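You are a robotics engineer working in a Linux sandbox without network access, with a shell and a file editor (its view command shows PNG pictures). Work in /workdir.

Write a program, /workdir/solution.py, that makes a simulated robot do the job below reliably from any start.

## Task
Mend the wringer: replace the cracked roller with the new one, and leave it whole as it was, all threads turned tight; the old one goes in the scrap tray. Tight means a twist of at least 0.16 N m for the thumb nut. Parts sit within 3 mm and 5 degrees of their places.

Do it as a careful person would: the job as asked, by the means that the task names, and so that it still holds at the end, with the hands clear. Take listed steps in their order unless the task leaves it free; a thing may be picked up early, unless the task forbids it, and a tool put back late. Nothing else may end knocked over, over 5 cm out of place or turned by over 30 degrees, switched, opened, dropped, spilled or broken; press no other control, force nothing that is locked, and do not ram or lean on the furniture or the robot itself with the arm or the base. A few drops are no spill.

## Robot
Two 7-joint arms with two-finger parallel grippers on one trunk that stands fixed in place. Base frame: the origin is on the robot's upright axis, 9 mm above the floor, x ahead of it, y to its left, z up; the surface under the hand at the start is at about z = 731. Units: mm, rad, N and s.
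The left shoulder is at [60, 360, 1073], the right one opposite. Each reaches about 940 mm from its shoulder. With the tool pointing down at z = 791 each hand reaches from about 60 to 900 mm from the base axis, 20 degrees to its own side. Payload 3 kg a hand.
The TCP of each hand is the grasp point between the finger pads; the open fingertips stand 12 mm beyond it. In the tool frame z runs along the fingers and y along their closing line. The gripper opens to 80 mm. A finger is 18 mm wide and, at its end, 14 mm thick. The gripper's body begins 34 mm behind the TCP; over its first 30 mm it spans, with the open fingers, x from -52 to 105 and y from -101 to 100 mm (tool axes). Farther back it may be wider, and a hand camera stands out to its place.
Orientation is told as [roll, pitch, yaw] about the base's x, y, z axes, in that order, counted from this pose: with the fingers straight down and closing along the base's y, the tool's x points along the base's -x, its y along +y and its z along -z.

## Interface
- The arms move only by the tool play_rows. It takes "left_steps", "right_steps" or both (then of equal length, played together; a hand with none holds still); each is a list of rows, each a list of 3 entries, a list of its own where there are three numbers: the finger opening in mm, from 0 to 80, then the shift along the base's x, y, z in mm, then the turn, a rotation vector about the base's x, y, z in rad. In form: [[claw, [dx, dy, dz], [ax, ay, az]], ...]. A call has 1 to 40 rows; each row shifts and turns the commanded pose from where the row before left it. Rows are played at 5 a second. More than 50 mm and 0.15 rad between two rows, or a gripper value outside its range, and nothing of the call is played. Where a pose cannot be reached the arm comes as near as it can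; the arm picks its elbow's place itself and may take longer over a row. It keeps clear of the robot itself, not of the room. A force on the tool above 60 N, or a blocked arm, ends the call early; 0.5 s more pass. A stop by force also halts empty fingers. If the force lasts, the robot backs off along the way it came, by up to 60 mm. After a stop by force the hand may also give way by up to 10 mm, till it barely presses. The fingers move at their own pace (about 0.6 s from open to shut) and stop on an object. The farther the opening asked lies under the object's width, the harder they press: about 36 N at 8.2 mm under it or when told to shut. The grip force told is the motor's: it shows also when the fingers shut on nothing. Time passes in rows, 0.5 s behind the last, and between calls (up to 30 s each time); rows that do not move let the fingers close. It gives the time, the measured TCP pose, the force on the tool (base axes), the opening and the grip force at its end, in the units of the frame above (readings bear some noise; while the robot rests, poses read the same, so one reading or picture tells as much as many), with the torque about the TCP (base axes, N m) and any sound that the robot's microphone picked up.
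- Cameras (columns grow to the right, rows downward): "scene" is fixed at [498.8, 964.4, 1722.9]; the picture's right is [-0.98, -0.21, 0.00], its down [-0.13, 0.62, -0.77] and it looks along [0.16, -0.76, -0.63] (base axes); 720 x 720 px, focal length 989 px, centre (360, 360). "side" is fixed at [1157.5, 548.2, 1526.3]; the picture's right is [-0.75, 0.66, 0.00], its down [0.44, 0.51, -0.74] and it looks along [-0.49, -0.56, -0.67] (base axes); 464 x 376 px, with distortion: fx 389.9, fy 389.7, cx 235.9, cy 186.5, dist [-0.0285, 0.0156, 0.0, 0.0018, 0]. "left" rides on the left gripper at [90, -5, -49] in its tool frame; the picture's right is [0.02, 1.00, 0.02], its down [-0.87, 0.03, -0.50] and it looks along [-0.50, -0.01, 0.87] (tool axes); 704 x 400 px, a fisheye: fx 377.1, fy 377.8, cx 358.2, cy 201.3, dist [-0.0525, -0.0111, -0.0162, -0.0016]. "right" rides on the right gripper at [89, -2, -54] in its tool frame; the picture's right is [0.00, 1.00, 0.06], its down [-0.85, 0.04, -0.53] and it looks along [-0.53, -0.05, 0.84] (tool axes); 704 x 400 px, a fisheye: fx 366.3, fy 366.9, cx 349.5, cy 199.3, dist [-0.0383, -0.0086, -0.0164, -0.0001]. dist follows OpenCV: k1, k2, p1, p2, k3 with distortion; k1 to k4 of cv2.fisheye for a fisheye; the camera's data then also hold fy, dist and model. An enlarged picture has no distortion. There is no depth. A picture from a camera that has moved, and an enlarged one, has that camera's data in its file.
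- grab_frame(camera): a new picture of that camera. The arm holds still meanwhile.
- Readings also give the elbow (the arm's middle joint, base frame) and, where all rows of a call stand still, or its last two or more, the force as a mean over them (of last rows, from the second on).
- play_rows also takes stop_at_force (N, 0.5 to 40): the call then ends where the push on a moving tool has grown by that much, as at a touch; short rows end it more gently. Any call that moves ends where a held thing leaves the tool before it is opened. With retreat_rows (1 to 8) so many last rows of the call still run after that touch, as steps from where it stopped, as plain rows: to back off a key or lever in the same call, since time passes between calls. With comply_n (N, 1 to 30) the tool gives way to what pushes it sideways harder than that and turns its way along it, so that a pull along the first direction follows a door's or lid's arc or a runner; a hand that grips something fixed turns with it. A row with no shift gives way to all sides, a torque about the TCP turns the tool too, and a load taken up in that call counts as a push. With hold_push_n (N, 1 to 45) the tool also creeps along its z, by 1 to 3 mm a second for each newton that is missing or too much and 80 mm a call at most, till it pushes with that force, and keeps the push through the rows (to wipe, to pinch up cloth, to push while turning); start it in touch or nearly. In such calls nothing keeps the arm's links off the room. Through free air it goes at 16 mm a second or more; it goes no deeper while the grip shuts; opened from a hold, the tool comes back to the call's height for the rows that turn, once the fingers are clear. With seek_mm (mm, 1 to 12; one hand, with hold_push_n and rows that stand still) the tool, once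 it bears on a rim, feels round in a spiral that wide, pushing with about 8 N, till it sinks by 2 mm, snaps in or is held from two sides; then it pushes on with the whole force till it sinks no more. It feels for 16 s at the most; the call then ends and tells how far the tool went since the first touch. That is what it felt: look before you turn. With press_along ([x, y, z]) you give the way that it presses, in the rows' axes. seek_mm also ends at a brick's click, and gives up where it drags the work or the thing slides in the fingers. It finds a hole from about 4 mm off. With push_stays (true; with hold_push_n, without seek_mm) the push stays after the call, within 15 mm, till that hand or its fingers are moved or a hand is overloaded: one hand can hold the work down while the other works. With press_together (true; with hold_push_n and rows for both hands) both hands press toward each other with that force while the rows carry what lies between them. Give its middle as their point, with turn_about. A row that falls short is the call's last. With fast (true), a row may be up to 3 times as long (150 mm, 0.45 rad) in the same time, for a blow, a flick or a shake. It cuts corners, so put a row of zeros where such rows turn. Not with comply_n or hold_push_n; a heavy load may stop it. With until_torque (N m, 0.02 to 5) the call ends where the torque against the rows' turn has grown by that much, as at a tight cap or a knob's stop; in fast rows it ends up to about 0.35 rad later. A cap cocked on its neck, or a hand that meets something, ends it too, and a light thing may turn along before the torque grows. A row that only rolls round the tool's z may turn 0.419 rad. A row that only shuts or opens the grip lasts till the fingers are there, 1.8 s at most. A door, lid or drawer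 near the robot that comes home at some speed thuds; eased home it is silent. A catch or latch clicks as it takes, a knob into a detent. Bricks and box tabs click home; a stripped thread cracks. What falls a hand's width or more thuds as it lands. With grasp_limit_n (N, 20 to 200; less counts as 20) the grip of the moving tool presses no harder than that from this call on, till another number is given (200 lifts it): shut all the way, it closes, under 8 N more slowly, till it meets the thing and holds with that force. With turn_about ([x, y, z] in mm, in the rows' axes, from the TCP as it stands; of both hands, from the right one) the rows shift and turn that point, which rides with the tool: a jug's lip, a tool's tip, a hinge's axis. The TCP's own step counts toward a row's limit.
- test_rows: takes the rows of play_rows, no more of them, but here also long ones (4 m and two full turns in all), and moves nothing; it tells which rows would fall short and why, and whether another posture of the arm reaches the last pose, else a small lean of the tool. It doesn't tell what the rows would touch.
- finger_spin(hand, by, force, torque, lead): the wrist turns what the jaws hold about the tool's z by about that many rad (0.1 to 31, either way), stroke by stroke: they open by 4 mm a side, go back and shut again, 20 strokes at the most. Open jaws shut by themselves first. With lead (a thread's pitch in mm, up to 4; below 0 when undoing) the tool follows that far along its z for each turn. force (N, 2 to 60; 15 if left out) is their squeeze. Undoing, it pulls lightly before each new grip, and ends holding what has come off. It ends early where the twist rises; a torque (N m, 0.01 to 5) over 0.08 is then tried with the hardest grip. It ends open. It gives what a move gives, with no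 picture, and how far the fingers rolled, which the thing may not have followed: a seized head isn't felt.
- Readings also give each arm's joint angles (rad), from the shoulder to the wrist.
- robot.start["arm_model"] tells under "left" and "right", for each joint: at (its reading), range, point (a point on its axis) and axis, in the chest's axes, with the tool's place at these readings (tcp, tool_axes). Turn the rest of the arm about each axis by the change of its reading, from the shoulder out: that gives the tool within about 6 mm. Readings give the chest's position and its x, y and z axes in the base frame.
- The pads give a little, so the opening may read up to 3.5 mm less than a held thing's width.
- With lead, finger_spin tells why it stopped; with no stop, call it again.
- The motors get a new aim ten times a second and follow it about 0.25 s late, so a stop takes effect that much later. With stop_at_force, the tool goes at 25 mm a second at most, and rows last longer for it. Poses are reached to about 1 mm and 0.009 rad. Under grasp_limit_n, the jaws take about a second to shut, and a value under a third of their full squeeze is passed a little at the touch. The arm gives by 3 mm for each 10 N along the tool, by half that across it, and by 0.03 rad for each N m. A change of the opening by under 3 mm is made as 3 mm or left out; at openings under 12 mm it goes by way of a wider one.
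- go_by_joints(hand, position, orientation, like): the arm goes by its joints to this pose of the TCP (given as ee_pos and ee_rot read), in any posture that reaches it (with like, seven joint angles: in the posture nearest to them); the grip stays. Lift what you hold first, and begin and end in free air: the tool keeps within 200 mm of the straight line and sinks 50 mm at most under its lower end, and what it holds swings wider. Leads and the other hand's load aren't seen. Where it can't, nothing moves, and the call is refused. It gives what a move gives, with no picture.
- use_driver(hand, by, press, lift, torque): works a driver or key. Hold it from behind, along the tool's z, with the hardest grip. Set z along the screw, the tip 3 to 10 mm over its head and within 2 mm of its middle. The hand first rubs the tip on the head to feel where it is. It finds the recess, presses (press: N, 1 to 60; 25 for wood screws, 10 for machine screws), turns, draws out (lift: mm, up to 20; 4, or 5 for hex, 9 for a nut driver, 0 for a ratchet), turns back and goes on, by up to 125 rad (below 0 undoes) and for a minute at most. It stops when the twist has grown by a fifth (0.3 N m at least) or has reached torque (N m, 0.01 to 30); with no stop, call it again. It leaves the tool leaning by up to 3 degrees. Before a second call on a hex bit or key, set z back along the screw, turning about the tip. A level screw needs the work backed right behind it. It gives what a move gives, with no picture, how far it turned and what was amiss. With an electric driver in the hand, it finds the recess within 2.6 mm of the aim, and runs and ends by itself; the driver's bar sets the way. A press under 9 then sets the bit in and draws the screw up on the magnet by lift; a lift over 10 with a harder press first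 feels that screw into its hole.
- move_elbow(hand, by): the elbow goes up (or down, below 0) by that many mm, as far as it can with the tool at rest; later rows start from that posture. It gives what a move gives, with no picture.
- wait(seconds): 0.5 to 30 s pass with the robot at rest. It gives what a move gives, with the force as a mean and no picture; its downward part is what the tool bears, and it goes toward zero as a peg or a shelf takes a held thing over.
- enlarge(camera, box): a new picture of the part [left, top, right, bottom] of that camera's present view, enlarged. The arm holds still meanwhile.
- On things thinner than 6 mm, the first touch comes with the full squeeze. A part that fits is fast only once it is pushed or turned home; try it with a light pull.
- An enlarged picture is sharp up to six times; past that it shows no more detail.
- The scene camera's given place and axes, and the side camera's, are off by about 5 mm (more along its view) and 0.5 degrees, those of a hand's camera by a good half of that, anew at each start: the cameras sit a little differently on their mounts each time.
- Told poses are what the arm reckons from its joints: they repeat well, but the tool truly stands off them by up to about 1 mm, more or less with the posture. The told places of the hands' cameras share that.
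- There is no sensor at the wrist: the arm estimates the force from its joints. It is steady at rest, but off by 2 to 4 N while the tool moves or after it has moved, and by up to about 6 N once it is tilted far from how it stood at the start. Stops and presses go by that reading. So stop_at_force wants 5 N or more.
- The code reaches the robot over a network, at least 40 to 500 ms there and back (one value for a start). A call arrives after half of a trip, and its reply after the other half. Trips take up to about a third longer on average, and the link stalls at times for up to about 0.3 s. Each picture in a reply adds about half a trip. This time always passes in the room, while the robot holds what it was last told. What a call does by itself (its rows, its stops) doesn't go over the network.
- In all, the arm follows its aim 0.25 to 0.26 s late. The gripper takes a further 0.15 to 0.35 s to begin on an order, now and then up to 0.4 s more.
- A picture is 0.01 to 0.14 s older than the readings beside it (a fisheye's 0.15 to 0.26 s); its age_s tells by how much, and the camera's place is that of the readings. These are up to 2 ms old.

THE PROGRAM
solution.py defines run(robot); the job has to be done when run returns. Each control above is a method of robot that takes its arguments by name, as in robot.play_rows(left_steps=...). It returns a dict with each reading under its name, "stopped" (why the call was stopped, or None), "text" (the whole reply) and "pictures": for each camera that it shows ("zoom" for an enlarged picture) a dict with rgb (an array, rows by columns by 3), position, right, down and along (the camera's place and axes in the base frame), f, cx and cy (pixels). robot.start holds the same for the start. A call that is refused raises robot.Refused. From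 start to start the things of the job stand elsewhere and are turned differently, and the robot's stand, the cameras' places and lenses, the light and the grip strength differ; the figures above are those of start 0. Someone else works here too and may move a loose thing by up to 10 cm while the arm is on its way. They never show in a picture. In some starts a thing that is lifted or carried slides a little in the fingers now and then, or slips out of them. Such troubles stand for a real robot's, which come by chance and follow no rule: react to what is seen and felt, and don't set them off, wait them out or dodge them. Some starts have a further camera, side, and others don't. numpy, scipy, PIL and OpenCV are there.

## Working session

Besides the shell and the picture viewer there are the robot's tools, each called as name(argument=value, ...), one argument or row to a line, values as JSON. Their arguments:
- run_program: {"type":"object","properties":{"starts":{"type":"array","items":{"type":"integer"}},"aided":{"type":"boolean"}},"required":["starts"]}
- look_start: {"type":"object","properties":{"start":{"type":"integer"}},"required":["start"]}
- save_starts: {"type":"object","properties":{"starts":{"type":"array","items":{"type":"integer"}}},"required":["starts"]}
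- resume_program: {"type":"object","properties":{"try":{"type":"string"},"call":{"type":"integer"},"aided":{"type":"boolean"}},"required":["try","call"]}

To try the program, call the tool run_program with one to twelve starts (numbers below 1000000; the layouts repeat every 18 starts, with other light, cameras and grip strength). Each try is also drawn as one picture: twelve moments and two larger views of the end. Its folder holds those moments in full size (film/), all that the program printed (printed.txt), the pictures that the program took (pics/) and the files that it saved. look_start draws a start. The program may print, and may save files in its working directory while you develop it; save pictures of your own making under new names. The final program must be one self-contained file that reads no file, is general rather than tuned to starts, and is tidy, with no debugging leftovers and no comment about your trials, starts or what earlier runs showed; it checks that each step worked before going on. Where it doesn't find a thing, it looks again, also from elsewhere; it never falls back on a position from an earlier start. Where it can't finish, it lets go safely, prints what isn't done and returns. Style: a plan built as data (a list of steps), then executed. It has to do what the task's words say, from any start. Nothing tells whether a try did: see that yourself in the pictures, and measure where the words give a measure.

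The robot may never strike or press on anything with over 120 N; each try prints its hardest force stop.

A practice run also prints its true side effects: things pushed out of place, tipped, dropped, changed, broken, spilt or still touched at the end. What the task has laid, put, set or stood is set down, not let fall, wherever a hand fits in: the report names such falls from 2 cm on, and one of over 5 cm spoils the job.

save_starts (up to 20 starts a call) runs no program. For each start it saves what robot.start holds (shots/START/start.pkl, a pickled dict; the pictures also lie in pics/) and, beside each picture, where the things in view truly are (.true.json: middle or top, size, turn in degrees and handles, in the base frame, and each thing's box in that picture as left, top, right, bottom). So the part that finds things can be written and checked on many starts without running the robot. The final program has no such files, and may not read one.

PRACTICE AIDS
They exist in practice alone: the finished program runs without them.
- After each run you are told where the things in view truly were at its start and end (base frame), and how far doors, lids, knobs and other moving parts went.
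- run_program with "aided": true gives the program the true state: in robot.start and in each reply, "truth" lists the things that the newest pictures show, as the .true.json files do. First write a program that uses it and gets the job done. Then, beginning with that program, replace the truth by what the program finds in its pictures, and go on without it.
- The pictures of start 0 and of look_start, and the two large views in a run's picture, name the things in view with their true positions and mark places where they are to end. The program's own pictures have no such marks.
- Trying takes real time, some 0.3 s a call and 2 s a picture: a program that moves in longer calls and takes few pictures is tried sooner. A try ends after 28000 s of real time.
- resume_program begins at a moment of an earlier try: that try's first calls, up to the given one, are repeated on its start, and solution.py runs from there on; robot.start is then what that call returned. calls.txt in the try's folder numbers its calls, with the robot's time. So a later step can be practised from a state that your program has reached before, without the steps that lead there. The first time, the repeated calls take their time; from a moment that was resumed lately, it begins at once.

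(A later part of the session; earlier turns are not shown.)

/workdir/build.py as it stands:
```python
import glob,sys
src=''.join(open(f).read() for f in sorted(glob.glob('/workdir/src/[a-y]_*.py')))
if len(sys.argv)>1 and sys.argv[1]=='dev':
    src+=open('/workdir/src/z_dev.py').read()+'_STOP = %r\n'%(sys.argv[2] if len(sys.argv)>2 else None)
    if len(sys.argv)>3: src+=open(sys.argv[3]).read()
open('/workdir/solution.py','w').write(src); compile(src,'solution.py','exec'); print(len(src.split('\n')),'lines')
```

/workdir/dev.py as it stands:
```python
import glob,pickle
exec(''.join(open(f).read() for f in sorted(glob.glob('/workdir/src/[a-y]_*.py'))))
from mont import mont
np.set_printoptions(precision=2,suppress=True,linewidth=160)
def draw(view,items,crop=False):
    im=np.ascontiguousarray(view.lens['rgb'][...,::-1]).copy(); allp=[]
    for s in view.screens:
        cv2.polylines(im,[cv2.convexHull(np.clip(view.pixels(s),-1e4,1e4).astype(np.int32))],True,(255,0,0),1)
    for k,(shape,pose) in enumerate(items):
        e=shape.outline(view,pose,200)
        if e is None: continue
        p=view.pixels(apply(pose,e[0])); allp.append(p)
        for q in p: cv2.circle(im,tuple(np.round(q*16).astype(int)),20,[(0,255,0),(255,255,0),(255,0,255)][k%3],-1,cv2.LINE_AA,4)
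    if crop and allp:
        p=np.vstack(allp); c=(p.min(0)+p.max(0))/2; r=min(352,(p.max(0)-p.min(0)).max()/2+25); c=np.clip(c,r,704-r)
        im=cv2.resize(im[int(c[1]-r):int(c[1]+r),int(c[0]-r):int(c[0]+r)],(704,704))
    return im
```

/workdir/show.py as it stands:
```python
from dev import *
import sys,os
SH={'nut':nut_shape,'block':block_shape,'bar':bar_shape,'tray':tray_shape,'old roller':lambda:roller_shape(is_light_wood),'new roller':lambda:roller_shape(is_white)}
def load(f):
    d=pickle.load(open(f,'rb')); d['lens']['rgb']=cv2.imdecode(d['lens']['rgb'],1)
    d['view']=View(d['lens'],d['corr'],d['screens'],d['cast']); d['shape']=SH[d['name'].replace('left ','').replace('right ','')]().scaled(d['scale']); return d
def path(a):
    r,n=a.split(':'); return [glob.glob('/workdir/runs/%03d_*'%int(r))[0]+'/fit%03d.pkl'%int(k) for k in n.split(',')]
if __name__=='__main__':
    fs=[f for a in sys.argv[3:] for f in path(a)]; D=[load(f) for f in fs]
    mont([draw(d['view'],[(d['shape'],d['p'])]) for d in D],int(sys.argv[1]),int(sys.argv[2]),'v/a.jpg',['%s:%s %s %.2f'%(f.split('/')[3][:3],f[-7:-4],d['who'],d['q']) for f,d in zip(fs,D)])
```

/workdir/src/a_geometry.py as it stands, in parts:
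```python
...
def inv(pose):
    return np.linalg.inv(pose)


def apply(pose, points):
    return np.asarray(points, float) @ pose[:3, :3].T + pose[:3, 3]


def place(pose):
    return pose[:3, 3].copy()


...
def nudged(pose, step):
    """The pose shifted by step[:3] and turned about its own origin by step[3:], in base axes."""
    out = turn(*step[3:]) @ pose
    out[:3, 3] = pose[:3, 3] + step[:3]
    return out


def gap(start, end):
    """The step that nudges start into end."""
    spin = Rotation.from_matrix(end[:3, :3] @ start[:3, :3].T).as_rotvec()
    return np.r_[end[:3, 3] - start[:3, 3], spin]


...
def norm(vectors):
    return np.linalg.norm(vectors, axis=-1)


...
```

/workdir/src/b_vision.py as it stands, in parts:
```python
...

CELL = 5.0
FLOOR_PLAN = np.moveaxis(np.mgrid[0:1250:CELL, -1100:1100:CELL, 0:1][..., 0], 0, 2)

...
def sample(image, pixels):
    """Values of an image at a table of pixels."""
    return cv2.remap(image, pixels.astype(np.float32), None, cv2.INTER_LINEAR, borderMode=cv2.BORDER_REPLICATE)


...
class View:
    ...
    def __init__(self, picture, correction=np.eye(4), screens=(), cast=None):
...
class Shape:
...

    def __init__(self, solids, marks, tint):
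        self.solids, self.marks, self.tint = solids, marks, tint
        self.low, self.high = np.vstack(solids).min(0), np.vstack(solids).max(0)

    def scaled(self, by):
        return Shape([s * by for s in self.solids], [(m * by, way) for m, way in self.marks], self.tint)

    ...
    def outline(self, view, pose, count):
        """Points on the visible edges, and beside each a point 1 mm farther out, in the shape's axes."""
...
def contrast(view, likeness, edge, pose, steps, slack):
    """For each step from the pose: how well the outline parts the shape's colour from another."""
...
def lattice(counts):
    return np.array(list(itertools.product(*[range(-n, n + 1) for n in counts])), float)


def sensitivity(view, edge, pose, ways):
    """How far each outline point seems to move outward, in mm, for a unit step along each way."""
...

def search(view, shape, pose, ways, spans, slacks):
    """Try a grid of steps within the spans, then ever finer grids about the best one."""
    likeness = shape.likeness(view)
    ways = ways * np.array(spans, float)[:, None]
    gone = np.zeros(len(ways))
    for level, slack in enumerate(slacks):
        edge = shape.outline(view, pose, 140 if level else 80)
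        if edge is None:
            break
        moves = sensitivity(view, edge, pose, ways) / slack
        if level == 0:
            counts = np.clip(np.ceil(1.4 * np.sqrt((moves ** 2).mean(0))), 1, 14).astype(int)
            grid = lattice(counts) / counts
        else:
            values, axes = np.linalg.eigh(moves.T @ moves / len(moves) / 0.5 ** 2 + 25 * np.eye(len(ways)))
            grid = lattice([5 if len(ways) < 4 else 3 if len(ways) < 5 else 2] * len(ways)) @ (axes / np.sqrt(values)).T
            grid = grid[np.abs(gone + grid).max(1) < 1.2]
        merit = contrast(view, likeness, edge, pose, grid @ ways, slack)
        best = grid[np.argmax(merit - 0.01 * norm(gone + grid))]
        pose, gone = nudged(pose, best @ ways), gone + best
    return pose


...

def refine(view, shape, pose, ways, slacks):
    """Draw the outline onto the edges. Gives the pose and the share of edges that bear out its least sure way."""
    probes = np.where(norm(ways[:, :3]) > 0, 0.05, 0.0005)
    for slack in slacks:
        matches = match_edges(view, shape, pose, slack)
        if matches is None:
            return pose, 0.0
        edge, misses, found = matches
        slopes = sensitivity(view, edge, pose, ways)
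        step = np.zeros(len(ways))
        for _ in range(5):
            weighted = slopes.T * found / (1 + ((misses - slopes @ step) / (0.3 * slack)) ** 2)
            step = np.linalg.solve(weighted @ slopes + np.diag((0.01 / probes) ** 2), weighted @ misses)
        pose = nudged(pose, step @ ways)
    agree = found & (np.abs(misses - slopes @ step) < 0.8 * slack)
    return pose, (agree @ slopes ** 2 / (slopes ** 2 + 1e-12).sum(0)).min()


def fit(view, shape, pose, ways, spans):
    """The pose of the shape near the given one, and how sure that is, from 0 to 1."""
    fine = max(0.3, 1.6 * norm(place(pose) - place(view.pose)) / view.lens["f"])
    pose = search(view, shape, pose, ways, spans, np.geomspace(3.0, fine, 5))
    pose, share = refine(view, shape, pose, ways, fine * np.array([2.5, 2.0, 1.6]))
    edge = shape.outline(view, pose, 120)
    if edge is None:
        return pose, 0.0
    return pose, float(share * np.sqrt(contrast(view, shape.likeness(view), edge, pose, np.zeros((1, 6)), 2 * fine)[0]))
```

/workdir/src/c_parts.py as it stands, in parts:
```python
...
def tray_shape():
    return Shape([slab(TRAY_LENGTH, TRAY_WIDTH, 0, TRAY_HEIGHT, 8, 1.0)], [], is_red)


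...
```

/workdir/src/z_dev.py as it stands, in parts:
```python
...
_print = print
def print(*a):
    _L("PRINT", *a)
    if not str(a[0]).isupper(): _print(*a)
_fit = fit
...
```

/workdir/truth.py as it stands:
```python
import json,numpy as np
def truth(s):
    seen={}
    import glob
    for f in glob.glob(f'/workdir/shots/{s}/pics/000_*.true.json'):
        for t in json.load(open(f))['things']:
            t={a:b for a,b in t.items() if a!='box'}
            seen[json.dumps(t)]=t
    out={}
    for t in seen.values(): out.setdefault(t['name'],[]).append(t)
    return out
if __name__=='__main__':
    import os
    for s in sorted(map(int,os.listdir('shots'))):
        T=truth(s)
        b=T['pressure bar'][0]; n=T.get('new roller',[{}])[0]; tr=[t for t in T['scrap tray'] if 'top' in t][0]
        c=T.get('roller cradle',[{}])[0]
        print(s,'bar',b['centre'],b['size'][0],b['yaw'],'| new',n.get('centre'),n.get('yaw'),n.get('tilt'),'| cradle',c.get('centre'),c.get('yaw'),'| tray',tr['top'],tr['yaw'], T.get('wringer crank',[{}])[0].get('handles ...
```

```bash
cd /workdir; ls runs; grep -hv "^ c" runs/01[0-3]*/dev.txt | cut -c1-190
```

```text
003_start0
004_start0
005_start0
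006_start0
007_start0
008_start0
009_start0
010_start0
010_start12
010_start13
010_start2
STEP find wringer call 0 t None
FIT 1 sight_nut left nut q=0.67 d=[ -9.04  -7.11 -17.06] [ 0.  0. -0.] at [801.13  -0.45 906.7 ] err [ 6.13 -1.45 -5.22] tilt 0 yaw -96.0/82 0.2s
FIT 2 sight_nut left nut q=0.49 d=[11.73  6.11 -5.36] [ 0.  0. -0.] at [796.72  12.02 901.34] err [  1.72  11.02 -10.58] tilt 0 yaw -96.0/82 0.1s
FIT 3 sight_nut left nut q=0.76 d=[-6.44 -3.08  6.98] [ 0.  0. -0.] at [798.87   5.22 908.32] err [ 3.87  4.22 -3.6 ] tilt 0 yaw -96.0/82 0.1s
FIT 4 sight_nut left nut q=0.76 d=[-5.48 -3.48 -0.53] [ 0.  0. -0.] at [801.55  -0.69 907.8 ] err [ 6.55 -1.69 -4.12] tilt 0 yaw -96.0/82 0.1s
FIT 5 sight_nut right nut q=0.54 d=[  1.1  -12.66 -12.4 ] [ 0.  0. -0.] at [ 767.34 -280.17  911.36] err [ 2.34  1.83 -0.56] tilt 0 yaw -96.0/82 0.2s
FIT 6 sight_nut right nut q=0.74 d=[-4.9   0.25  0.61] [ 0.  0. -0.] at [ 766.41 -284.99  911.97] err [ 1.41 -2.99  0.05] tilt 0 yaw -96.0/82 0.1s
FIT 7 sight_nut right nut q=0.76 d=[3.04 4.01 0.23] [ 0.  0. -0.] at [ 762.86 -281.42  912.2 ] err [-2.14  0.58  0.28] tilt 0 yaw -96.0/82 0.2s
FIT 8 sight_nut right nut q=0.71 d=[ 1.99 -4.15  0.16] [ 0.  0. -0.] at [ 767.25 -280.02  912.36] err [2.25 1.98 0.44] tilt 0 yaw -96.0/82 0.1s
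PRINT find wringer: the measures of the nuts do not agree
FIT 9 sight_nut left nut q=0.69 d=[ -8.01 -12.48 -17.34] [ 0.  0. -0.] at [801.59  -0.18 906.42] err [ 6.59 -1.18 -5.5 ] tilt 0 yaw -96.0/82 0.2s
FIT 10 sight_nut left nut q=0.48 d=[ 2.5   4.2  -8.19] [ 0.  0. -0.] at [797.78   2.89 898.23] err [  2.78   1.89 -13.69] tilt 0 yaw -96.0/82 0.1s
FIT 11 sight_nut left nut q=0.72 d=[ 2.67 -0.98  9.98] [ 0.  0. -0.] at [799.13   5.39 908.2 ] err [ 4.13  4.39 -3.72] tilt 0 yaw -96.0/82 0.1s
FIT 12 sight_nut left nut q=0.77 d=[-5.51 -3.22 -0.15] [ 0.  0. -0.] at [801.55  -0.51 908.05] err [ 6.55 -1.51 -3.87] tilt 0 yaw -96.0/82 0.2s
FIT 13 sight_nut right nut q=0.59 d=[  1.88 -17.73 -12.4 ] [ 0.  0. -0.] at [ 767.47 -280.11  911.36] err [ 2.47  1.89 -0.56] tilt 0 yaw -96.0/82 0.2s
FIT 14 sight_nut right nut q=0.74 d=[-5.13  0.57  0.44] [ 0.  0. -0.] at [ 766.19 -285.11  911.8 ] err [ 1.19 -3.11 -0.12] tilt 0 yaw -96.0/82 0.2s
FIT 15 sight_nut right nut q=0.76 d=[3.4  3.89 0.78] [ 0.  0. -0.] at [ 762.8  -281.2   912.58] err [-2.2   0.8   0.66] tilt 0 yaw -96.0/82 0.2s
FIT 16 sight_nut right nut q=0.25 d=[-10.37  -1.37  -5.48] [ 0.  0. -0.] at [ 762.72 -291.66  907.1 ] err [-2.28 -9.66 -4.82] tilt 0 yaw -96.0/82 0.1s
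PRINT find wringer: the right nut is not to be seen
FIT 17 sight_nut left nut q=0.67 d=[ -8.19 -12.24 -17.1 ] [ 0.  0. -0.] at [801.33  -0.32 906.66] err [ 6.33 -1.32 -5.26] tilt 0 yaw -96.0/82 0.2s
FIT 18 sight_nut left nut q=0.43 d=[  4.7    4.17 -11.18] [ 0.  0. -0.] at [797.86   4.91 895.48] err [  2.86   3.91 -16.44] tilt 0 yaw -96.0/82 0.1s
FIT 19 sight_nut left nut q=0.73 d=[ 0.69 -1.07 12.95] [ 0.  0. -0.] at [799.02   5.45 908.43] err [ 4.02  4.45 -3.49] tilt 0 yaw -96.0/82 0.1s
FIT 20 sight_nut left nut q=0.77 d=[-5.55 -3.15 -0.47] [ 0.  0. -0.] at [801.36  -0.49 907.96] err [ 6.36 -1.49 -3.96] tilt 0 yaw -96.0/82 0.2s
FIT 21 sight_nut right nut q=0.60 d=[  1.82 -17.68 -12.54] [ 0.  0. -0.] at [ 767.41 -280.15  911.22] err [ 2.41  1.85 -0.7 ] tilt 0 yaw -96.0/82 0.2s
FIT 22 sight_nut right nut q=0.74 d=[-5.01  0.53  0.61] [ 0.  0. -0.] at [ 766.19 -285.04  911.83] err [ 1.19 -3.04 -0.09] tilt 0 yaw -96.0/82 0.1s
FIT 23 sight_nut right nut q=0.76 d=[3.12 3.91 0.67] [ 0.  0. -0.] at [ 762.75 -281.41  912.5 ] err [-2.25  0.59  0.58] tilt 0 yaw -96.0/82 0.2s
FIT 24 sight_nut right nut q=0.27 d=[ -5.07  -4.94 -10.34] [ 0.  0. -0.] at [ 766.94 -287.11  902.16] err [ 1.94 -5.11 -9.76] tilt 0 yaw -96.0/82 0.1s
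PRINT find wringer: the right nut is not to be seen
PRINT Not done: find wringer, survey bench, remove left nut, remove right nut, remove bar, remove right block, remove left block, scrap old roller, install new roller, install left block, in
END 221.7
STEP find wringer call 0 t None
FIT 1 sight_nut left nut q=0.55 d=[7.14 3.84 4.51] [0. 0. 0.] at [772.57 162.11 928.27] err [-0.43  2.11  6.35] tilt 0 yaw -84.0/95 0.2s
FIT 2 sight_nut left nut q=0.78 d=[-3.37 -1.27 -3.93] [0. 0. 0.] at [774.13 158.87 924.34] err [ 1.13 -1.13  2.42] tilt 0 yaw -84.0/95 0.2s
FIT 3 sight_nut left nut q=0.75 d=[ 1.42  2.22 -0.24] [0. 0. 0.] at [771.79 160.08 924.1 ] err [-1.21  0.08  2.18] tilt 0 yaw -84.0/95 0.1s
FIT 4 sight_nut left nut q=0.73 d=[ 0.94 -2.28  0.13] [0. 0. 0.] at [773.98 161.22 924.24] err [0.98 1.22 2.32] tilt 0 yaw -84.0/95 0.1s
FIT 5 sight_nut right nut q=0.48 d=[ 4.19 -1.73  5.92] [0. 0. 0.] at [ 804.32 -131.02  929.68] err [-0.68 -5.02  7.76] tilt 0 yaw -84.0/95 0.2s
FIT 6 sight_nut right nut q=0.70 d=[ 3.86  1.86 -5.16] [0. 0. 0.] at [ 802.13 -127.34  924.52] err [-2.87 -1.34  2.6 ] tilt 0 yaw -84.0/95 0.2s
FIT 7 sight_nut right nut q=0.76 d=[ 3.12 -4.53  0.54] [0. 0. 0.] at [ 806.36 -123.83  925.06] err [1.36 2.17 3.14] tilt 0 yaw -84.0/95 0.2s
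FIT 8 sight_nut right nut q=0.68 d=[-5.14  0.07 -0.01] [0. 0. 0.] at [ 806.75 -128.95  925.05] err [ 1.75 -2.95  3.13] tilt 0 yaw -84.0/95 0.1s
W [788.97  16.64 737.63] 96.2954309263439 k 0.9489 [-1.37 -0.6   4.68 -0.03  0.05  0.18] [ 2.72 -0.97  6.39 -0.01  0.   -0.06]
   bar left [784.58  56.4  913.2   -0.    -0.08  -1.46] 691
   old roller left [788.2   16.56 850.12   0.26   0.08  -1.44] 684
   left nut left [773.15 160.01 928.01   0.     0.    -1.07] 656
   left block left [776.48 129.82 899.46   0.     0.    -1.46] 666
   right nut right [ 804.78 -126.72  928.01    0.      0.      0.9 ] 695
   right block right [801.45 -96.54 901.96   0.    -0.15   1.68] 693
STEP survey bench call 43 t 84.6
FIT 9 fit_lying tray q=0.27 d=[1.99 3.71 0.  ] [ 0.    0.   -0.22] at [ 676.3  -267.98  737.63]  0.1s
FIT 10 fit_lying tray q=0.01 d=[18.69  4.59  0.  ] [ 0.   0.  -0.2] at [ 675.54 -346.28  737.63]  0.1s
FIT 11 fit_lying tray q=0.03 d=[-18.51   3.13   0.  ] [ 0.    0.   -0.31] at [ 676.74 -193.49  737.63]  0.1s
FIT 12 fit_lying tray q=0.58 d=[10.19  7.85  0.  ] [0.   0.   0.53] at [ 677.22 -264.75  737.63]  0.1s
FIT 13 fit_lying new roller q=0.33 d=[2.42 2.84 0.  ] [ 0.    0.   -3.16] at [738.02 393.16 756.6 ] err [ 4.02  5.16 -4.4 ] tilt 13 yaw -109.0/69 0.2s
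FIT 14 fit_lying new roller q=0.53 d=[-3.5   0.87  1.32] [ 0.01 -2.35  1.53] at [735.97 390.2  757.92] err [ 1.97  2.2  -3.08] tilt 13 yaw -109.0/71 0.5s
PRINT Not done: survey bench, remove left nut, remove right nut, remove bar, remove right block, remove left block, scrap old roller, install new roller, install left block, install right bl
END 104.8
STEP find wringer call 0 t None
FIT 1 sight_nut left nut q=0.61 d=[-0.16 -5.06 -5.82] [0. 0. 0.] at [547.85 583.06 917.94] err [ 3.85  3.06 -4.98] tilt 0 yaw -49.0/131 0.2s
FIT 2 sight_nut left nut q=0.81 d=[-4.16  7.74  2.07] [0. 0. 0.] at [544.77 574.83 920.01] err [ 0.77 -5.17 -2.91] tilt 0 yaw -49.0/131 0.1s
FIT 3 sight_nut left nut q=0.81 d=[ 8.85 -0.91  0.07] [0. 0. 0.] at [539.62 582.09 920.08] err [-4.38  2.09 -2.84] tilt 0 yaw -49.0/131 0.1s
FIT 4 sight_nut left nut q=0.81 d=[-5.27 -6.99  0.11] [0. 0. 0.] at [548.35 582.73 920.19] err [ 4.35  2.73 -2.73] tilt 0 yaw -49.0/131 0.1s
FIT 5 sight_nut right nut q=0.55 d=[ 8.78 -1.49 -6.35] [0. 0. 0.] at [731.4  367.75 917.41] err [ 4.4   1.75 -5.51] tilt 0 yaw -49.0/131 0.2s
FIT 6 sight_nut right nut q=0.80 d=[-0.83  8.82  2.68] [0. 0. 0.] at [725.3  361.32 920.09] err [-1.7  -4.68 -2.83] tilt 0 yaw -49.0/131 0.1s
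FIT 7 sight_nut right nut q=0.80 d=[ 7.64 -4.74  0.08] [0. 0. 0.] at [723.84 370.19 920.18] err [-3.16  4.19 -2.74] tilt 0 yaw -49.0/131 0.2s
FIT 8 sight_nut right nut q=0.81 d=[-7.83 -4.04 -0.18] [0. 0. 0.] at [732.04 366.96 920.  ] err [ 5.04  0.96 -2.92] tilt 0 yaw -49.0/131 0.1s
W [635.71 473.02 743.62] 130.53943446164826 k 0.9254 [-3.9   0.47  0.31  0.26 -0.11 -0.02] [ 0.  0.  0.  0.  0. -0.]
   bar left [635.71 473.02 914.86   0.     0.    -0.86] 501
   old roller left [635.71 473.02 853.51  -0.     0.08  -0.86] 507
   left nut left [544.29 579.92 929.35   0.     0.    -0.47] 448
   left block left [563.53 557.41 901.48   0.     0.    -0.86] 454
   right nut left [727.14 366.13 929.35   0.     0.    -0.86] 583
   right block left [707.89 388.63 901.48   0.     0.    -0.86] 562
STEP survey bench call 36 t 66.0
FIT 9 fit_lying tray q=0.85 d=[2.95 1.02 0.  ] [ 0.    0.   -0.71] at [707.27 176.52 743.62]  0.2s
FIT 10 fit_lying new roller q=0.65 d=[-1.38 -0.84  0.  ] [0.   0.   2.33] at [306.47 559.32 762.13] err [ 2.47  0.32 -5.87] tilt 1 yaw -54.0/126 0.2s
FIT 11 fit_lying new roller q=0.67 d=[1.64 1.61 4.47] [ 0.   -0.36  0.1 ] at [304.21 559.7  766.6 ] err [ 0.21  0.7  -1.4 ] tilt 1 yaw -54.0/126 0.4s
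PRINT Not done: survey bench, remove left nut, remove right nut, remove bar, remove right block, remove left block, scrap old roller, install new roller, install left block, install right bl
END 74.4
STEP find wringer call 0 t None
FIT 1 sight_nut left nut q=0.66 d=[ -5.04 -17.61 -21.45] [0. 0. 0.] at [791.19  55.39 902.31] err [ 3.19 -0.61 -7.61] tilt 0 yaw -91.0/89 0.2s
FIT 2 sight_nut left nut q=0.80 d=[-1.29  4.74  2.08] [0. 0. 0.] at [786.42  54.22 904.4 ] err [-1.58 -1.78 -5.52] tilt 0 yaw -91.0/89 0.1s
FIT 3 sight_nut left nut q=0.74 d=[ 4.75 -0.98 -0.72] [0. 0. 0.] at [787.52  58.95 903.68] err [-0.48  2.95 -6.24] tilt 0 yaw -91.0/89 0.1s
FIT 4 sight_nut left nut q=0.74 d=[-3.39 -3.54  0.93] [0. 0. 0.] at [790.98  55.47 904.61] err [ 2.98 -0.53 -5.31] tilt 0 yaw -91.0/89 0.1s
FIT 5 sight_nut right nut q=0.58 d=[  5.94 -18.91 -13.96] [0. 0. 0.] at [ 785.34 -225.42  909.8 ] err [ 3.34  0.58 -0.12] tilt 0 yaw -91.0/89 0.2s
FIT 6 sight_nut right nut q=0.75 d=[-3.86  3.93  2.33] [0. 0. 0.] at [ 781.31 -229.18  912.13] err [-0.69 -3.18  2.21] tilt 0 yaw -91.0/89 0.1s
FIT 7 sight_nut right nut q=0.78 d=[4.87 1.2  0.78] [0. 0. 0.] at [ 780.24 -224.28  912.91] err [-1.76  1.72  2.99] tilt 0 yaw -91.0/89 0.1s
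FIT 8 sight_nut right nut q=0.71 d=[-1.01 -4.55 -0.43] [0. 0. 0.] at [ 784.76 -225.4   912.47] err [2.76 0.6  2.55] tilt 0 yaw -91.0/89 0.1s
W [784.98 -85.02 730.02] 88.80488589044863 k 0.9289 [-2.46  2.91 -1.76  0.14  0.12  0.05] [ 1.99 -2.66  4.6   0.25  0.06  0.04]
   bar right [784.98 -85.02 901.91   0.     0.     1.55] 688
   old roller right [784.98 -85.02 840.32   0.     0.08   1.55] 694
   left nut left [787.93  56.15 918.2    0.    -0.35  -1.2 ] 656
   left block left [787.31  26.43 890.98   0.    -0.15  -1.59] 701
   right nut right [ 782.04 -226.19  916.45    0.      0.      1.16] 648
   right block right [ 782.66 -196.47  888.48    0.      0.      1.55] 653
STEP survey bench call 41 t 82.7
FIT 9 fit_lying tray q=0.76 d=[-2.94  2.58  0.  ] [0.   0.   1.62] at [ 636.93 -362.43  730.02]  0.1s
FIT 10 fit_lying new roller q=0.67 d=[ 5.7  -1.46  0.  ] [ 0.    0.   -2.44] at [663.08 265.57 748.6 ] err [ 1.08 -0.43 -0.4 ] tilt 23 yaw -59.0/121 0.2s
FIT 11 fit_lying new roller q=0.64 d=[-1.27  0.34  0.85] [ 0.   -1.68  0.69] at [663.44 264.3  749.45] err [ 1.44 -1.7   0.45] tilt 23 yaw -59.0/122 0.4s
PRINT Not done: survey bench, remove left nut, remove right nut, remove bar, remove right block, remove left block, scrap old roller, install new roller, install left block, install right bl
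END 95.2
```

```bash
cd /workdir && python - <<'E'
s=open('show.py').read()
s=s.replace("r,n=a.split(':'); return [glob.glob('/workdir/runs/%03d_*'%int(r))[0]+'/fit%03d.pkl'%int(k) for k in n.split(',')]","r,st,n=a.split(':'); return ['/workdir/runs/%03d_start%s/fit%03d.pkl'%(int(r),st,int(k)) for k in n.split(',')]").replace("f.split('/')[3][:3]","f.split('/')[3][9:]")
open('show.py','w').write(s)
E
python show.py 4 400 10:0:1,2,16,24 10:12:9,12,14 10:2:11
```

```text
(no output)
```

View /workdir/v/a.jpg

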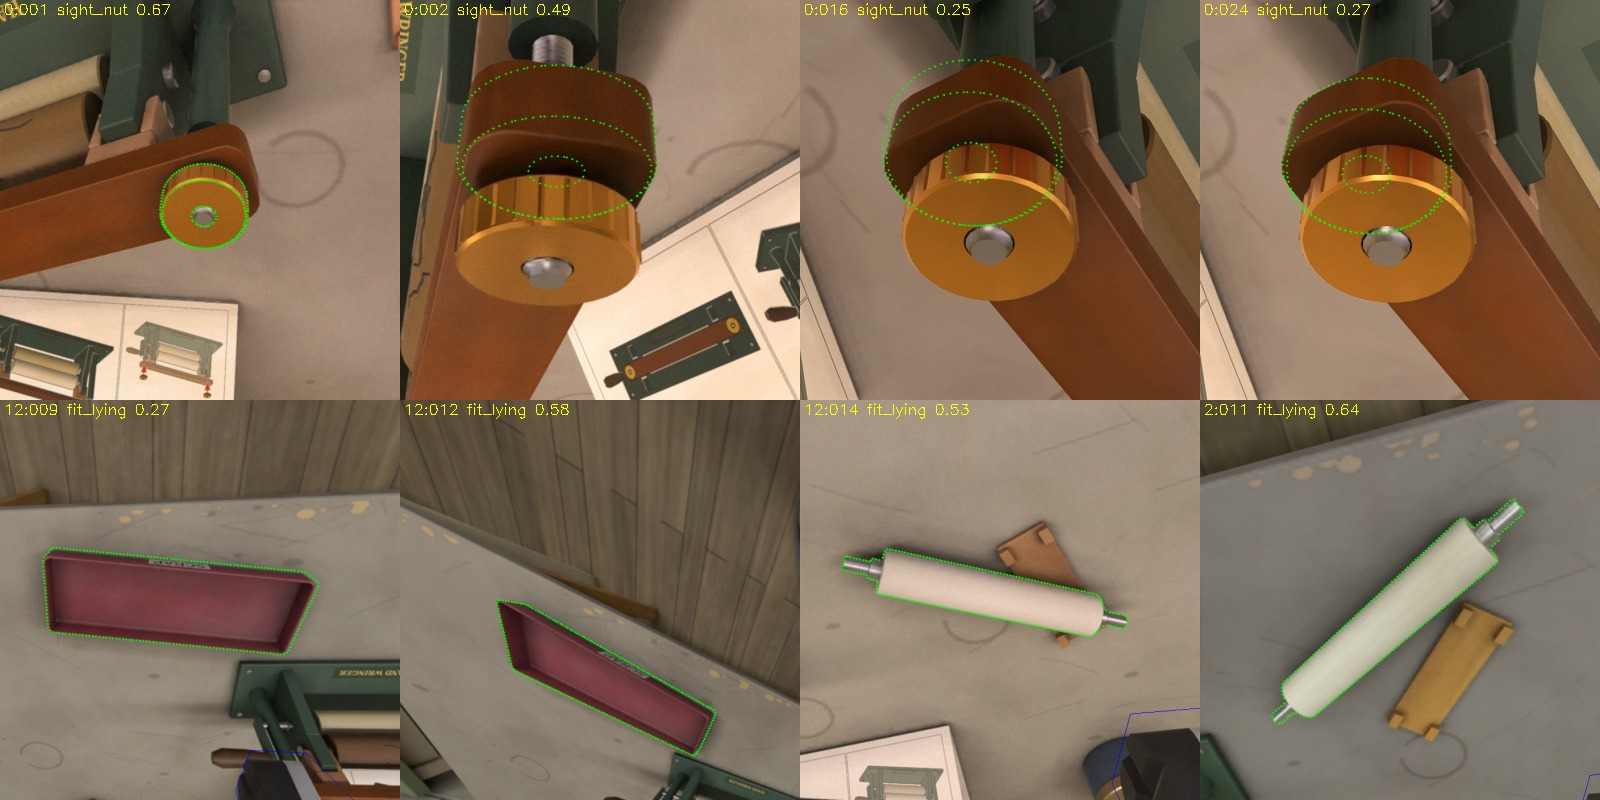

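```bash
cd /workdir && python - <<'E'
from truth import truth
for s in (0,1,2,4,7,12,13,15):
    T=truth(s); k=T['pressure bar'][0]['size'][0]/340
    print(s,round(k,3),[[round(x/k,1) for x in t['size']] for n in('scrap tray','new roller','cracked roller') for t in T[n] if 'centre' in t])
b=open('src/b_vision.py').read()
i=b.index('def search('); j=b.index('def refine(')
b=b[:i]+'''def rough_poses(view, shape, pose, ways, count):
    """The best few poses, well apart, on a grid of steps of up to one along each way."""
    edge = shape.outline(view, pose, 80)
    if edge is None:
        return []
    moves = sensitivity(view, edge, pose, ways) / COARSE
    counts = np.clip(np.ceil(1.6 * np.sqrt((moves ** 2).mean(0)) - 0.4), 0, 16).astype(int)
    grid = lattice(counts) / np.maximum(counts, 1)
    merit = contrast(view, shape.likeness(view), edge, pose, grid @ ways, COARSE) - 0.01 * norm(grid)
    poses = []
    while len(poses) < count and merit.max() > 0:
        best = grid[merit.argmax()]
        poses.append(nudged(pose, best @ ways))
        merit[(((grid - best) @ moves.T) ** 2).mean(1) < 1] = 0
    return poses


def narrow_down(view, shape, pose, ways, slacks):
    """Go on to the best pose of ever finer grids."""
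    likeness = shape.likeness(view)
    edge = shape.outline(view, pose, 120)
    for slack in slacks if edge else ():
        moves = sensitivity(view, edge, pose, ways) / slack
        values, axes = np.linalg.eigh(moves.T @ moves / len(moves) / 0.5 ** 2 + 25 * np.eye(len(ways)))
        grid = lattice([4 if len(ways) < 4 else 2] * len(ways)) @ (axes / np.sqrt(values)).T
        merit = contrast(view, likeness, edge, pose, grid @ ways, slack) - 0.01 * norm(grid)
        pose = nudged(pose, grid[merit.argmax()] @ ways)
    return pose


def match_edges(view, shape, pose, slack):
    """Outline points, how many mm outside each the nearest sharp edge lies, and where there is one."""
    edge = shape.outline(view, pose, 160)
    if edge is None:
        return None
    pixels = view.pixels(apply(pose, edge[0]))
    normals = view.pixels(apply(pose, edge[1])) - pixels
    per_mm = norm(normals)[:, None]
    normals /= per_mm
    reach = np.maximum(slack * per_mm, 2.5)
    offsets = np.arange(-np.ceil(reach.max()) - 14, np.ceil(reach.max()) + 15)
    across = pixels[:, None] + offsets[:, None] * normals[:, None]
    profile = np.mean([sample(view.tones, across + aside * normals[:, None, ::-1] * [1, -1])
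                       for aside in (-4, -2, 0, 2, 4)], 0)
    slope = norm(profile[:, 2:] - profile[:, :-2])
    before, middle, after = slope[:, :-2], slope[:, 1:-1], slope[:, 2:]
    offsets = offsets[2:-2]
    grain = np.quantile(slope, 0.3, axis=1)[:, None]
    peaks = (middle >= before) & (middle > after) & (middle > 0.02 + 2.5 * grain) & (np.abs(offsets) <= reach)
    merit = peaks * np.sqrt(np.minimum(middle, 0.5)) * (1 - 0.5 * np.abs(offsets) / reach)
    best = np.arange(len(pixels)), merit.argmax(1)
    bend = np.maximum(2 * middle[best] - before[best] - after[best], 1e-6)
    found = offsets[best[1]] + np.clip((after[best] - before[best]) / (2 * bend), -0.5, 0.5)
    return edge, found / per_mm[:, 0], peaks[best]


'''+b[j:]
i=b.index('def fit(')
b=b[:i]+'''def fit(view, shape, pose, ways, spans):
    """The pose of the shape within the spans of the given one, and how sure that is, from 0 to 1."""
    fine = max(shape.tolerance, 1.6 * norm(place(pose) - place(view.pose)) / view.lens["f"])
    spanned = ways * np.array(spans, float)[:, None]
    results = [(pose, 0.0)]
    for start in rough_poses(view, shape, pose, spanned, 4):
        near = narrow_down(view, shape, start, spanned, np.geomspace(COARSE, fine, 5)[1:])
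        near, share = refine(view, shape, near, ways, fine * np.array([2.5, 2.0, 1.6]))
        edge = shape.outline(view, near, 120)
        if edge:
            parted, = contrast(view, shape.likeness(view), edge, near, np.zeros((1, 6)), 2 * fine)
            results.append((near, float(share * np.sqrt(parted))))
    return max(results, key=lambda result: result[1])


'''
b=b.replace('CELL = 5.0\n','COARSE = 2.5\nCELL = 5.0\n')
b=b.replace('''    def __init__(self, solids, marks, tint):
        self.solids, self.marks, self.tint = solids, marks, tint
''','''    def __init__(self, solids, marks, tint, tolerance=0.3):
        self.solids, self.marks, self.tint, self.tolerance = solids, marks, tint, tolerance
''').replace('for m, way in self.marks], self.tint)','for m, way in self.marks], self.tint, self.tolerance)')
open('src/b_vision.py','w').write(b)
c=open('src/c_parts.py').read()
c=c.replace('[], is_red)','[], is_red, tolerance=2.4)')
open('src/c_parts.py','w').write(c)
E
cat > refit.py <<'E'
from show import *
import time
pat=sys.argv[1]; who=sys.argv[2] if len(sys.argv)>2 else ''; Q=[]
for f in sorted(glob.glob(f'runs/{pat}/fit*.pkl')):
    d=load(f)
    if who not in d['who']+' '+d['name']: continue
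    t=time.time(); p,q=fit(d['view'],d['shape'],d['pose'],d['ways'],d['spans']); g=gap(np.eye(4),inv(d['p'])@p); Q.append((q,time.time()-t))
    if norm(g[:3])>0.7 or norm(g[3:])>.015 or abs(q-d['q'])>.15 or q<.45: print(f[5:-4],d['who'],d['name'],'%.2f->%.2f'%(d['q'],q),g[:3],np.degrees(g[3:]))
print(len(Q),np.percentile(Q,[0,10,50,100],axis=0).T)
E
python refit.py '010*'
```

```text
0 0.935 [[310.1, 100.5, 29.9], [266.2, 39.6, 39.6], [266.2, 39.6, 39.6]]
1 0.988 [[309.6, 100.2, 30.4], [266.1, 39.5, 39.5], [266.1, 39.5, 39.5]]
2 0.926 [[310.9, 100.4, 30.2], [266.6, 39.9, 39.9], [266.6, 39.9, 39.9]]
4 0.982 [[309.5, 99.8, 29.5], [265.7, 39.7, 39.7], [265.7, 39.7, 39.7]]
7 0.991 [[266.4, 40.4, 40.4], [266.4, 40.4, 40.4]]
12 0.947 [[310.4, 100.3, 29.6], [266.1, 40.1, 40.1], [266.1, 40.1, 40.1]]
13 0.924 [[310.8, 99.6, 30.3], [266.4, 40.1, 40.1], [266.4, 40.1, 40.1]]
15 0.95 [[310.5, 100.0, 30.5], [266.3, 40.0, 40.0], [266.3, 40.0, 40.0]]
010_start0/fit002 sight_nut left nut 0.49->0.68 [-16.83  -2.77   6.73] [ 0.  0. -0.]
010_start0/fit010 sight_nut left nut 0.48->0.67 [-8.12 -0.51 10.01] [ 0.  0. -0.]
010_start0/fit016 sight_nut right nut 0.25->0.71 [12.18 -3.17  5.26] [ 0.  0. -0.]
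010_start0/fit018 sight_nut left nut 0.43->0.69 [-10.05  -0.76  12.73] [ 0.  0. -0.]
010_start0/fit024 sight_nut right nut 0.27->0.71 [ 7.12  0.37 10.13] [ 0.  0. -0.]
010_start12/fit005 sight_nut right nut 0.48->0.47 [ 0.32 -0.22 -0.82] [0. 0. 0.]
010_start12/fit009 fit_lying tray 0.27->0.74 [-0.85 -2.57  0.  ] [0.   0.   0.05]
010_start12/fit010 fit_lying tray 0.01->0.02 [24.32 -1.77  0.  ] [0.   0.   0.79]
010_start12/fit011 fit_lying tray 0.03->0.11 [-1.   -2.42  0.  ] [ 0.    0.   -1.32]
010_start12/fit013 fit_lying new roller 0.33->0.31 [-0.09  0.01  0.  ] [ 0.  0. -0.]
010_start2/fit009 fit_lying tray 0.76->0.91 [0.5  0.11 0.  ] [ 0.    0.   -0.19]
60 [[0.02 0.48 0.71 0.95]
 [0.25 0.26 0.27 1.15]]
```

```bash
cd /workdir && python - <<'E'
s=open('src/z_dev.py').read()
s=s.replace('''    if not str(a[0]).isupper(): _print(*a)''','''    if not str(a[0]).isupper(): _print(" ".join(map(str, a))[:90])''')
open('src/z_dev.py','w').write(s)
E
python build.py dev
```

```text
1317 lines
```

run_program(
  starts=[0,1,2,12],
  aided=true,
)

```text
start 0: the program ran to its end; ended at 510 s after 263 calls; force stops 0; side effects: wringer old is still touched; picture: runs/011_start0/film.png
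truly, at the start (base frame, mm): new roller middle [792.0, 205.0, 749.0], turned -101.0 degrees; bearing block middle [792.0, -29.0, 867.0], turned -96.0 degrees; bearing block middle [769.0, -252.0, 867.0], turned -96.0 degrees; pressure bar middle [780.0, -141.0, 897.0], turned -96.0 degrees; thumb nut middle [795.0, 1.0, 910.0], turned -96.0 degrees; thumb nut middle [765.0, -282.0, 910.0], turned -96.0 degrees; cracked roller middle [780.0, -141.0, 839.0], turned -96.0 degrees; scrap tray top [601.0, -423.0, 735.0], turned -106.0 degrees; scrap tray middle [601.0, -423.0, 745.0], turned -106.0 degrees; wringer crank middle [779.0, -158.0, 805.0], turned to -0.0 degrees (shut 0.0, open 360.0)
truly, at the end (base frame, mm): new roller middle [792.0, 205.0, 749.0], turned -101.0 degrees; bearing block middle [744.0, -456.0, 754.0], turned -96.0 degrees; bearing block middle [654.0, -117.0, 754.0], turned -96.0 degrees; pressure bar middle [636.0, 85.0, 738.0], turned -107.0 degrees; thumb nut middle [674.0, 5.0, 737.0], turned 78.0 degrees; thumb nut middle [624.0, -195.0, 737.0], turned -5.0 degrees; cracked roller middle [604.0, -425.0, 759.0], turned -106.0 degrees; scrap tray top [604.0, -424.0, 735.0], turned -106.0 degrees; scrap tray middle [604.0, -424.0, 745.0], turned -106.0 degrees; wringer crank middle [779.0, -158.0, 805.0], turned to -0.0 degrees (shut 0.0, open 360.0); hand wringer leaflet middle [1007.0, -292.0, 855.0], turned -118.0 degrees
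truly, parts that move: wringer crank turns from 0 (shut) to 360 (open) degrees: -0 at the start, -0 to -0 on the way, -0 at the end
scrap old roller: the roller did not come down on the tray's floor
scrap old roller: the roller did not come down on the tray's floor
scrap old roller: the roller did not come down on the tray's floor
Not done: scrap old roller, install new roller, install left block, install right block, i

start 1: the program ran to its end; ended at 462 s after 240 calls; force stops 0; side effects: wringer cradle is still touched; picture: runs/011_start1/film.png
truly, at the start (base frame, mm): new roller middle [650.0, 145.0, 764.0], turned -121.0 degrees; bearing block middle [777.0, 72.0, 888.0], turned -90.0 degrees; bearing block middle [775.0, -165.0, 888.0], turned -90.0 degrees; pressure bar middle [776.0, -47.0, 919.0], turned -90.0 degrees; thumb nut middle [778.0, 103.0, 934.0], turned -90.0 degrees; thumb nut middle [775.0, -197.0, 934.0], turned -90.0 degrees; cracked roller middle [776.0, -47.0, 859.0], turned -90.0 degrees; scrap tray top [629.0, -317.0, 749.0], turned -95.0 degrees; roller cradle middle [632.0, 214.0, 751.0], turned -118.0 degrees; wringer crank middle [776.0, -65.0, 822.0], turned to -0.0 degrees (shut 0.0, open 360.0); scrap tray middle [629.0, -317.0, 759.0], turned -95.0 degrees
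truly, at the end (base frame, mm): new roller middle [650.0, 145.0, 764.0], turned -121.0 degrees; bearing block middle [766.0, 317.0, 768.0], turned -90.0 degrees; bearing block middle [647.0, -17.0, 768.0], turned -91.0 degrees; pressure bar middle [778.0, -506.0, 752.0], turned -101.0 degrees; thumb nut middle [795.0, 235.0, 751.0], turned 91.0 degrees; thumb nut middle [625.0, -95.0, 751.0], turned 3.0 degrees; cracked roller middle [629.0, -319.0, 768.0], turned -95.0 degrees; scrap tray top [629.0, -319.0, 749.0], turned -95.0 degrees; roller cradle middle [626.0, 218.0, 751.0], turned -117.0 degrees; wringer crank middle [776.0, -65.0, 822.0], turned to -0.0 degrees (shut 0.0, open 360.0); hand wringer leaflet middle [1032.0, -73.0, 880.0], turned -76.0 degrees
truly, parts that move: wringer crank turns from 0 (shut) to 360 (open) degrees: -0 at the start, -0 to -0 on the way, -0 at the end
scrap old roller: the roller did not come down on the tray's floor
install new roller: the fingers met something over the new roller
install new roller: the right hand cannot reach [677. 191. 811.]
install new roller: the fingers met something over the new roller
Not done: install new roller, install left block, install right block, install bar, run do

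start 2: the program ran to its end; ended at 974 s after 468 calls; force stops 0; side effects: none; picture: runs/011_start2/film.png
truly, at the start (base frame, mm): new roller middle [662.0, 266.0, 749.0], turned -59.0 degrees; bearing block middle [787.0, 26.0, 865.0], turned -91.0 degrees; bearing block middle [783.0, -197.0, 865.0], turned -91.0 degrees; pressure bar middle [785.0, -85.0, 894.0], turned -91.0 degrees; thumb nut middle [788.0, 56.0, 908.0], turned -91.0 degrees; thumb nut middle [782.0, -226.0, 908.0], turned -91.0 degrees; cracked roller middle [785.0, -85.0, 837.0], turned -91.0 degrees; scrap tray top [636.0, -361.0, 734.0], turned -99.0 degrees; scrap tray middle [636.0, -361.0, 744.0], turned -99.0 degrees
truly, at the end (base frame, mm): new roller middle [785.0, -84.0, 837.0], turned -91.0 degrees; bearing block middle [787.0, 27.0, 865.0], turned -91.0 degrees; bearing block middle [782.0, -197.0, 865.0], turned -91.0 degrees; pressure bar middle [785.0, -86.0, 894.0], turned -91.0 degrees; thumb nut middle [788.0, 56.0, 908.0], turned 56.0 degrees; thumb nut middle [782.0, -226.0, 908.0], turned 85.0 degrees; cracked roller middle [636.0, -363.0, 752.0], turned -99.0 degrees; scrap tray top [636.0, -361.0, 734.0], turned -99.0 degrees; scrap tray middle [636.0, -361.0, 744.0], turned -99.0 degrees
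truly, parts that move: wringer crank turns from 0 (shut) to 360 (open) degrees: -0 at the start, -0 to -0 on the way, -0 at the end
scrap old roller: the roller did not come down on the tray's floor
install left block: the left block has slid in the fingers
The wringer is mended.

start 12: the program ran to its end; ended at 952 s after 470 calls; force stops 0; side effects: none; picture: runs/011_start12/film.png
truly, at the start (base frame, mm): new roller middle [734.0, 388.0, 761.0], turned -109.0 degrees; bearing block middle [777.0, 130.0, 876.0], turned -84.0 degrees; bearing block middle [802.0, -96.0, 876.0], turned -84.0 degrees; pressure bar middle [789.0, 17.0, 906.0], turned -84.0 degrees; thumb nut middle [773.0, 160.0, 920.0], turned -84.0 degrees; thumb nut middle [805.0, -126.0, 920.0], turned -84.0 degrees; cracked roller middle [789.0, 17.0, 848.0], turned -84.0 degrees; scrap tray top [677.0, -268.0, 742.0], turned -91.0 degrees; scrap tray middle [677.0, -268.0, 753.0], turned -91.0 degrees; wringer crank middle [791.0, -1.0, 813.0], turned to -0.0 degrees (shut 0.0, open 360.0)
truly, at the end (base frame, mm): new roller middle [790.0, 16.0, 848.0], turned -84.0 degrees; bearing block middle [777.0, 130.0, 876.0], turned -84.0 degrees; bearing block middle [801.0, -97.0, 876.0], turned -84.0 degrees; pressure bar middle [788.0, 17.0, 906.0], turned -84.0 degrees; thumb nut middle [773.0, 160.0, 920.0], turned -67.0 degrees; thumb nut middle [805.0, -126.0, 920.0], turned -41.0 degrees; cracked roller middle [678.0, -269.0, 761.0], turned -91.0 degrees; scrap tray top [677.0, -268.0, 742.0], turned -91.0 degrees
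truly, parts that move: wringer crank turns from 0 (shut) to 360 (open) degrees: -0 at the start, -0 to -0 on the way, -0 at the end
run down right nut: the right nut does not go into its seat
run down left nut: it slipped out of the fingers
The wringer is mended.
```

```bash
cd /workdir; grep -hE "^(STEP|PRINT|END|Trace)" runs/011*/dev.txt | cut -c1-150
```

```text
STEP find wringer call 0 t None
STEP survey bench call 39 t 70.3
STEP remove left nut call 48 t 81.7
STEP remove right nut call 111 t 224.0
STEP remove bar call 149 t 321.7
STEP remove right block call 165 t 346.1
STEP remove left block call 179 t 368.0
STEP scrap old roller call 195 t 392.4
PRINT scrap old roller: the roller did not come down on the tray's floor
PRINT scrap old roller: the roller did not come down on the tray's floor
PRINT scrap old roller: the roller did not come down on the tray's floor
PRINT Not done: scrap old roller, install new roller, install left block, install right block, install bar, run down right nut, run down left nut, tig
END 509.8
STEP find wringer call 0 t None
STEP survey bench call 41 t 74.8
STEP remove left nut call 50 t 86.1
STEP remove right nut call 85 t 174.2
STEP remove bar call 125 t 267.9
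STEP remove right block call 139 t 290.8
STEP remove left block call 155 t 314.3
STEP scrap old roller call 170 t 340.8
PRINT scrap old roller: the roller did not come down on the tray's floor
STEP install new roller call 218 t 421.3
PRINT install new roller: the fingers met something over the new roller
PRINT install new roller: the right hand cannot reach [677. 191. 811.]
PRINT install new roller: the fingers met something over the new roller
PRINT Not done: install new roller, install left block, install right block, install bar, run down right nut, run down left nut, tighten left nut, tig
END 461.7
STEP find wringer call 0 t None
STEP survey bench call 41 t 83.7
STEP remove left nut call 50 t 97.7
STEP remove right nut call 87 t 196.2
STEP remove bar call 125 t 298.1
STEP remove right block call 142 t 332.0
STEP remove left block call 157 t 361.3
STEP scrap old roller call 174 t 392.3
STEP install new roller call 193 t 429.4
PRINT INS new roller [0. 0.] [ 0.19 -0.09 16.38 -0.    0.    0.01]
PRINT INS new roller [2. 0.] [ 0.47  0.01 -1.42  0.    0.    0.  ]
STEP install left block call 218 t 475.3
PRINT INS left block [0. 0.] [ 0.33 -0.1  -0.34  0.   -0.01 -0.  ]
STEP install right block call 235 t 503.6
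PRINT INS right block [0. 0.] [ 0.2   1.17 -1.87  0.   -0.    0.  ]
STEP install bar call 255 t 539.1
PRINT INS bar [0. 0.] [ 0.03 -0.5  -0.32 -0.    0.    0.  ]
STEP run down right nut call 280 t 585.8
PRINT INS right nut [0. 0.] [ 0.14  0.05  4.75 -0.   -0.    0.  ]
PRINT INS right nut [1.3 0. ] [ 0.52  0.31 -2.81 -0.    0.01 -0.  ]
PRINT INS right nut [-1.3  0. ] [-0.48  0.92  4.86  0.    0.01 -0.  ]
PRINT INS right nut [0.  1.3] [ 0.29 -0.31  4.84  0.    0.01 -0.  ]
PRINT INS right nut [ 0.  -1.3] [-0.31 -0.35  4.5  -0.   -0.   -0.  ]
PRINT run down right nut: the right nut does not go into its seat
PRINT INS right nut [0. 0.] [-0.34  0.25 -2.88 -0.    0.01 -0.  ]
PRINT INS right nut [1.3 0. ] [ 0.72  0.35 -2.71  0.    0.01 -0.  ]
STEP run down left nut call 381 t 773.0
PRINT run down left nut: it slipped out of the fingers
PRINT INS left nut [0. 0.] [ 0.32  0.16 -1.85  0.01  0.    0.01]
STEP tighten left nut call 442 t 898.2
PRINT TW [0.64 0.6  0.43 0.41 0.26 0.53 0.76 0.7 ] 0.17 [27.3 27.5 27.3 27.3 26.9 26.9 26.9 27.3]
STEP tighten right nut call 455 t 920.5
PRINT TW [0.78 0.69 0.63 0.59 0.46 0.37 0.41 0.59] 0.13 [26.9 27.1 27.3 27.3 27.3 27.1 26.9 26.9]
STEP stand clear call 469 t 947.6
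PRINT The wringer is mended.
END 951.4
STEP find wringer call 0 t None
STEP survey bench call 39 t 83.0
STEP remove left nut call 48 t 95.8
STEP remove right nut call 105 t 234.6
STEP remove bar call 143 t 338.4
STEP remove right block call 157 t 363.6
STEP remove left block call 173 t 392.2
STEP scrap old roller call 188 t 422.3
PRINT scrap old roller: the roller did not come down on the tray's floor
STEP install new roller call 238 t 514.7
PRINT INS new roller [0. 0.] [-0.07  0.43 -0.27 -0.   -0.01 -0.  ]
STEP install left block call 258 t 552.6
PRINT install left block: the left block has slid in the fingers
PRINT INS left block [0. 0.] [-0.26 -0.14  0.98 -0.   -0.    0.  ]
STEP install right block call 295 t 611.5
PRINT INS right block [0. 0.] [ 0.47  0.82 -2.53  0.01 -0.    0.  ]
STEP install bar call 313 t 644.7
PRINT INS bar [0. 0.] [-0.27  0.11 -0.2   0.   -0.01  0.  ]
STEP run down right nut call 332 t 678.5
PRINT INS right nut [0. 0.] [ 0.01 -0.02 -2.37 -0.    0.01 -0.01]
STEP run down left nut call 370 t 768.1
PRINT INS left nut [0. 0.] [-0.18 -0.86  5.63 -0.   -0.    0.  ]
PRINT INS left nut [1.3 0. ] [ 0.28  0.35 -2.11  0.01 -0.    0.  ]
STEP tighten left nut call 438 t 921.8
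PRINT TW [1.23 1.12 0.76 0.89 0.97 0.72 0.76 1.04] -0.03 [26.4 26.6 26.9 26.9 26.6 26.4 26.4 26.4]
STEP tighten right nut call 451 t 941.5
PRINT TW [0.78 0.76 0.64 0.66 0.85 1.03 0.79 0.82] -0.03 [26.9 26.6 26.4 26.4 26.4 26.4 26.6 26.9]
STEP stand clear call 467 t 970.2
PRINT The wringer is mended.
END 973.9
```

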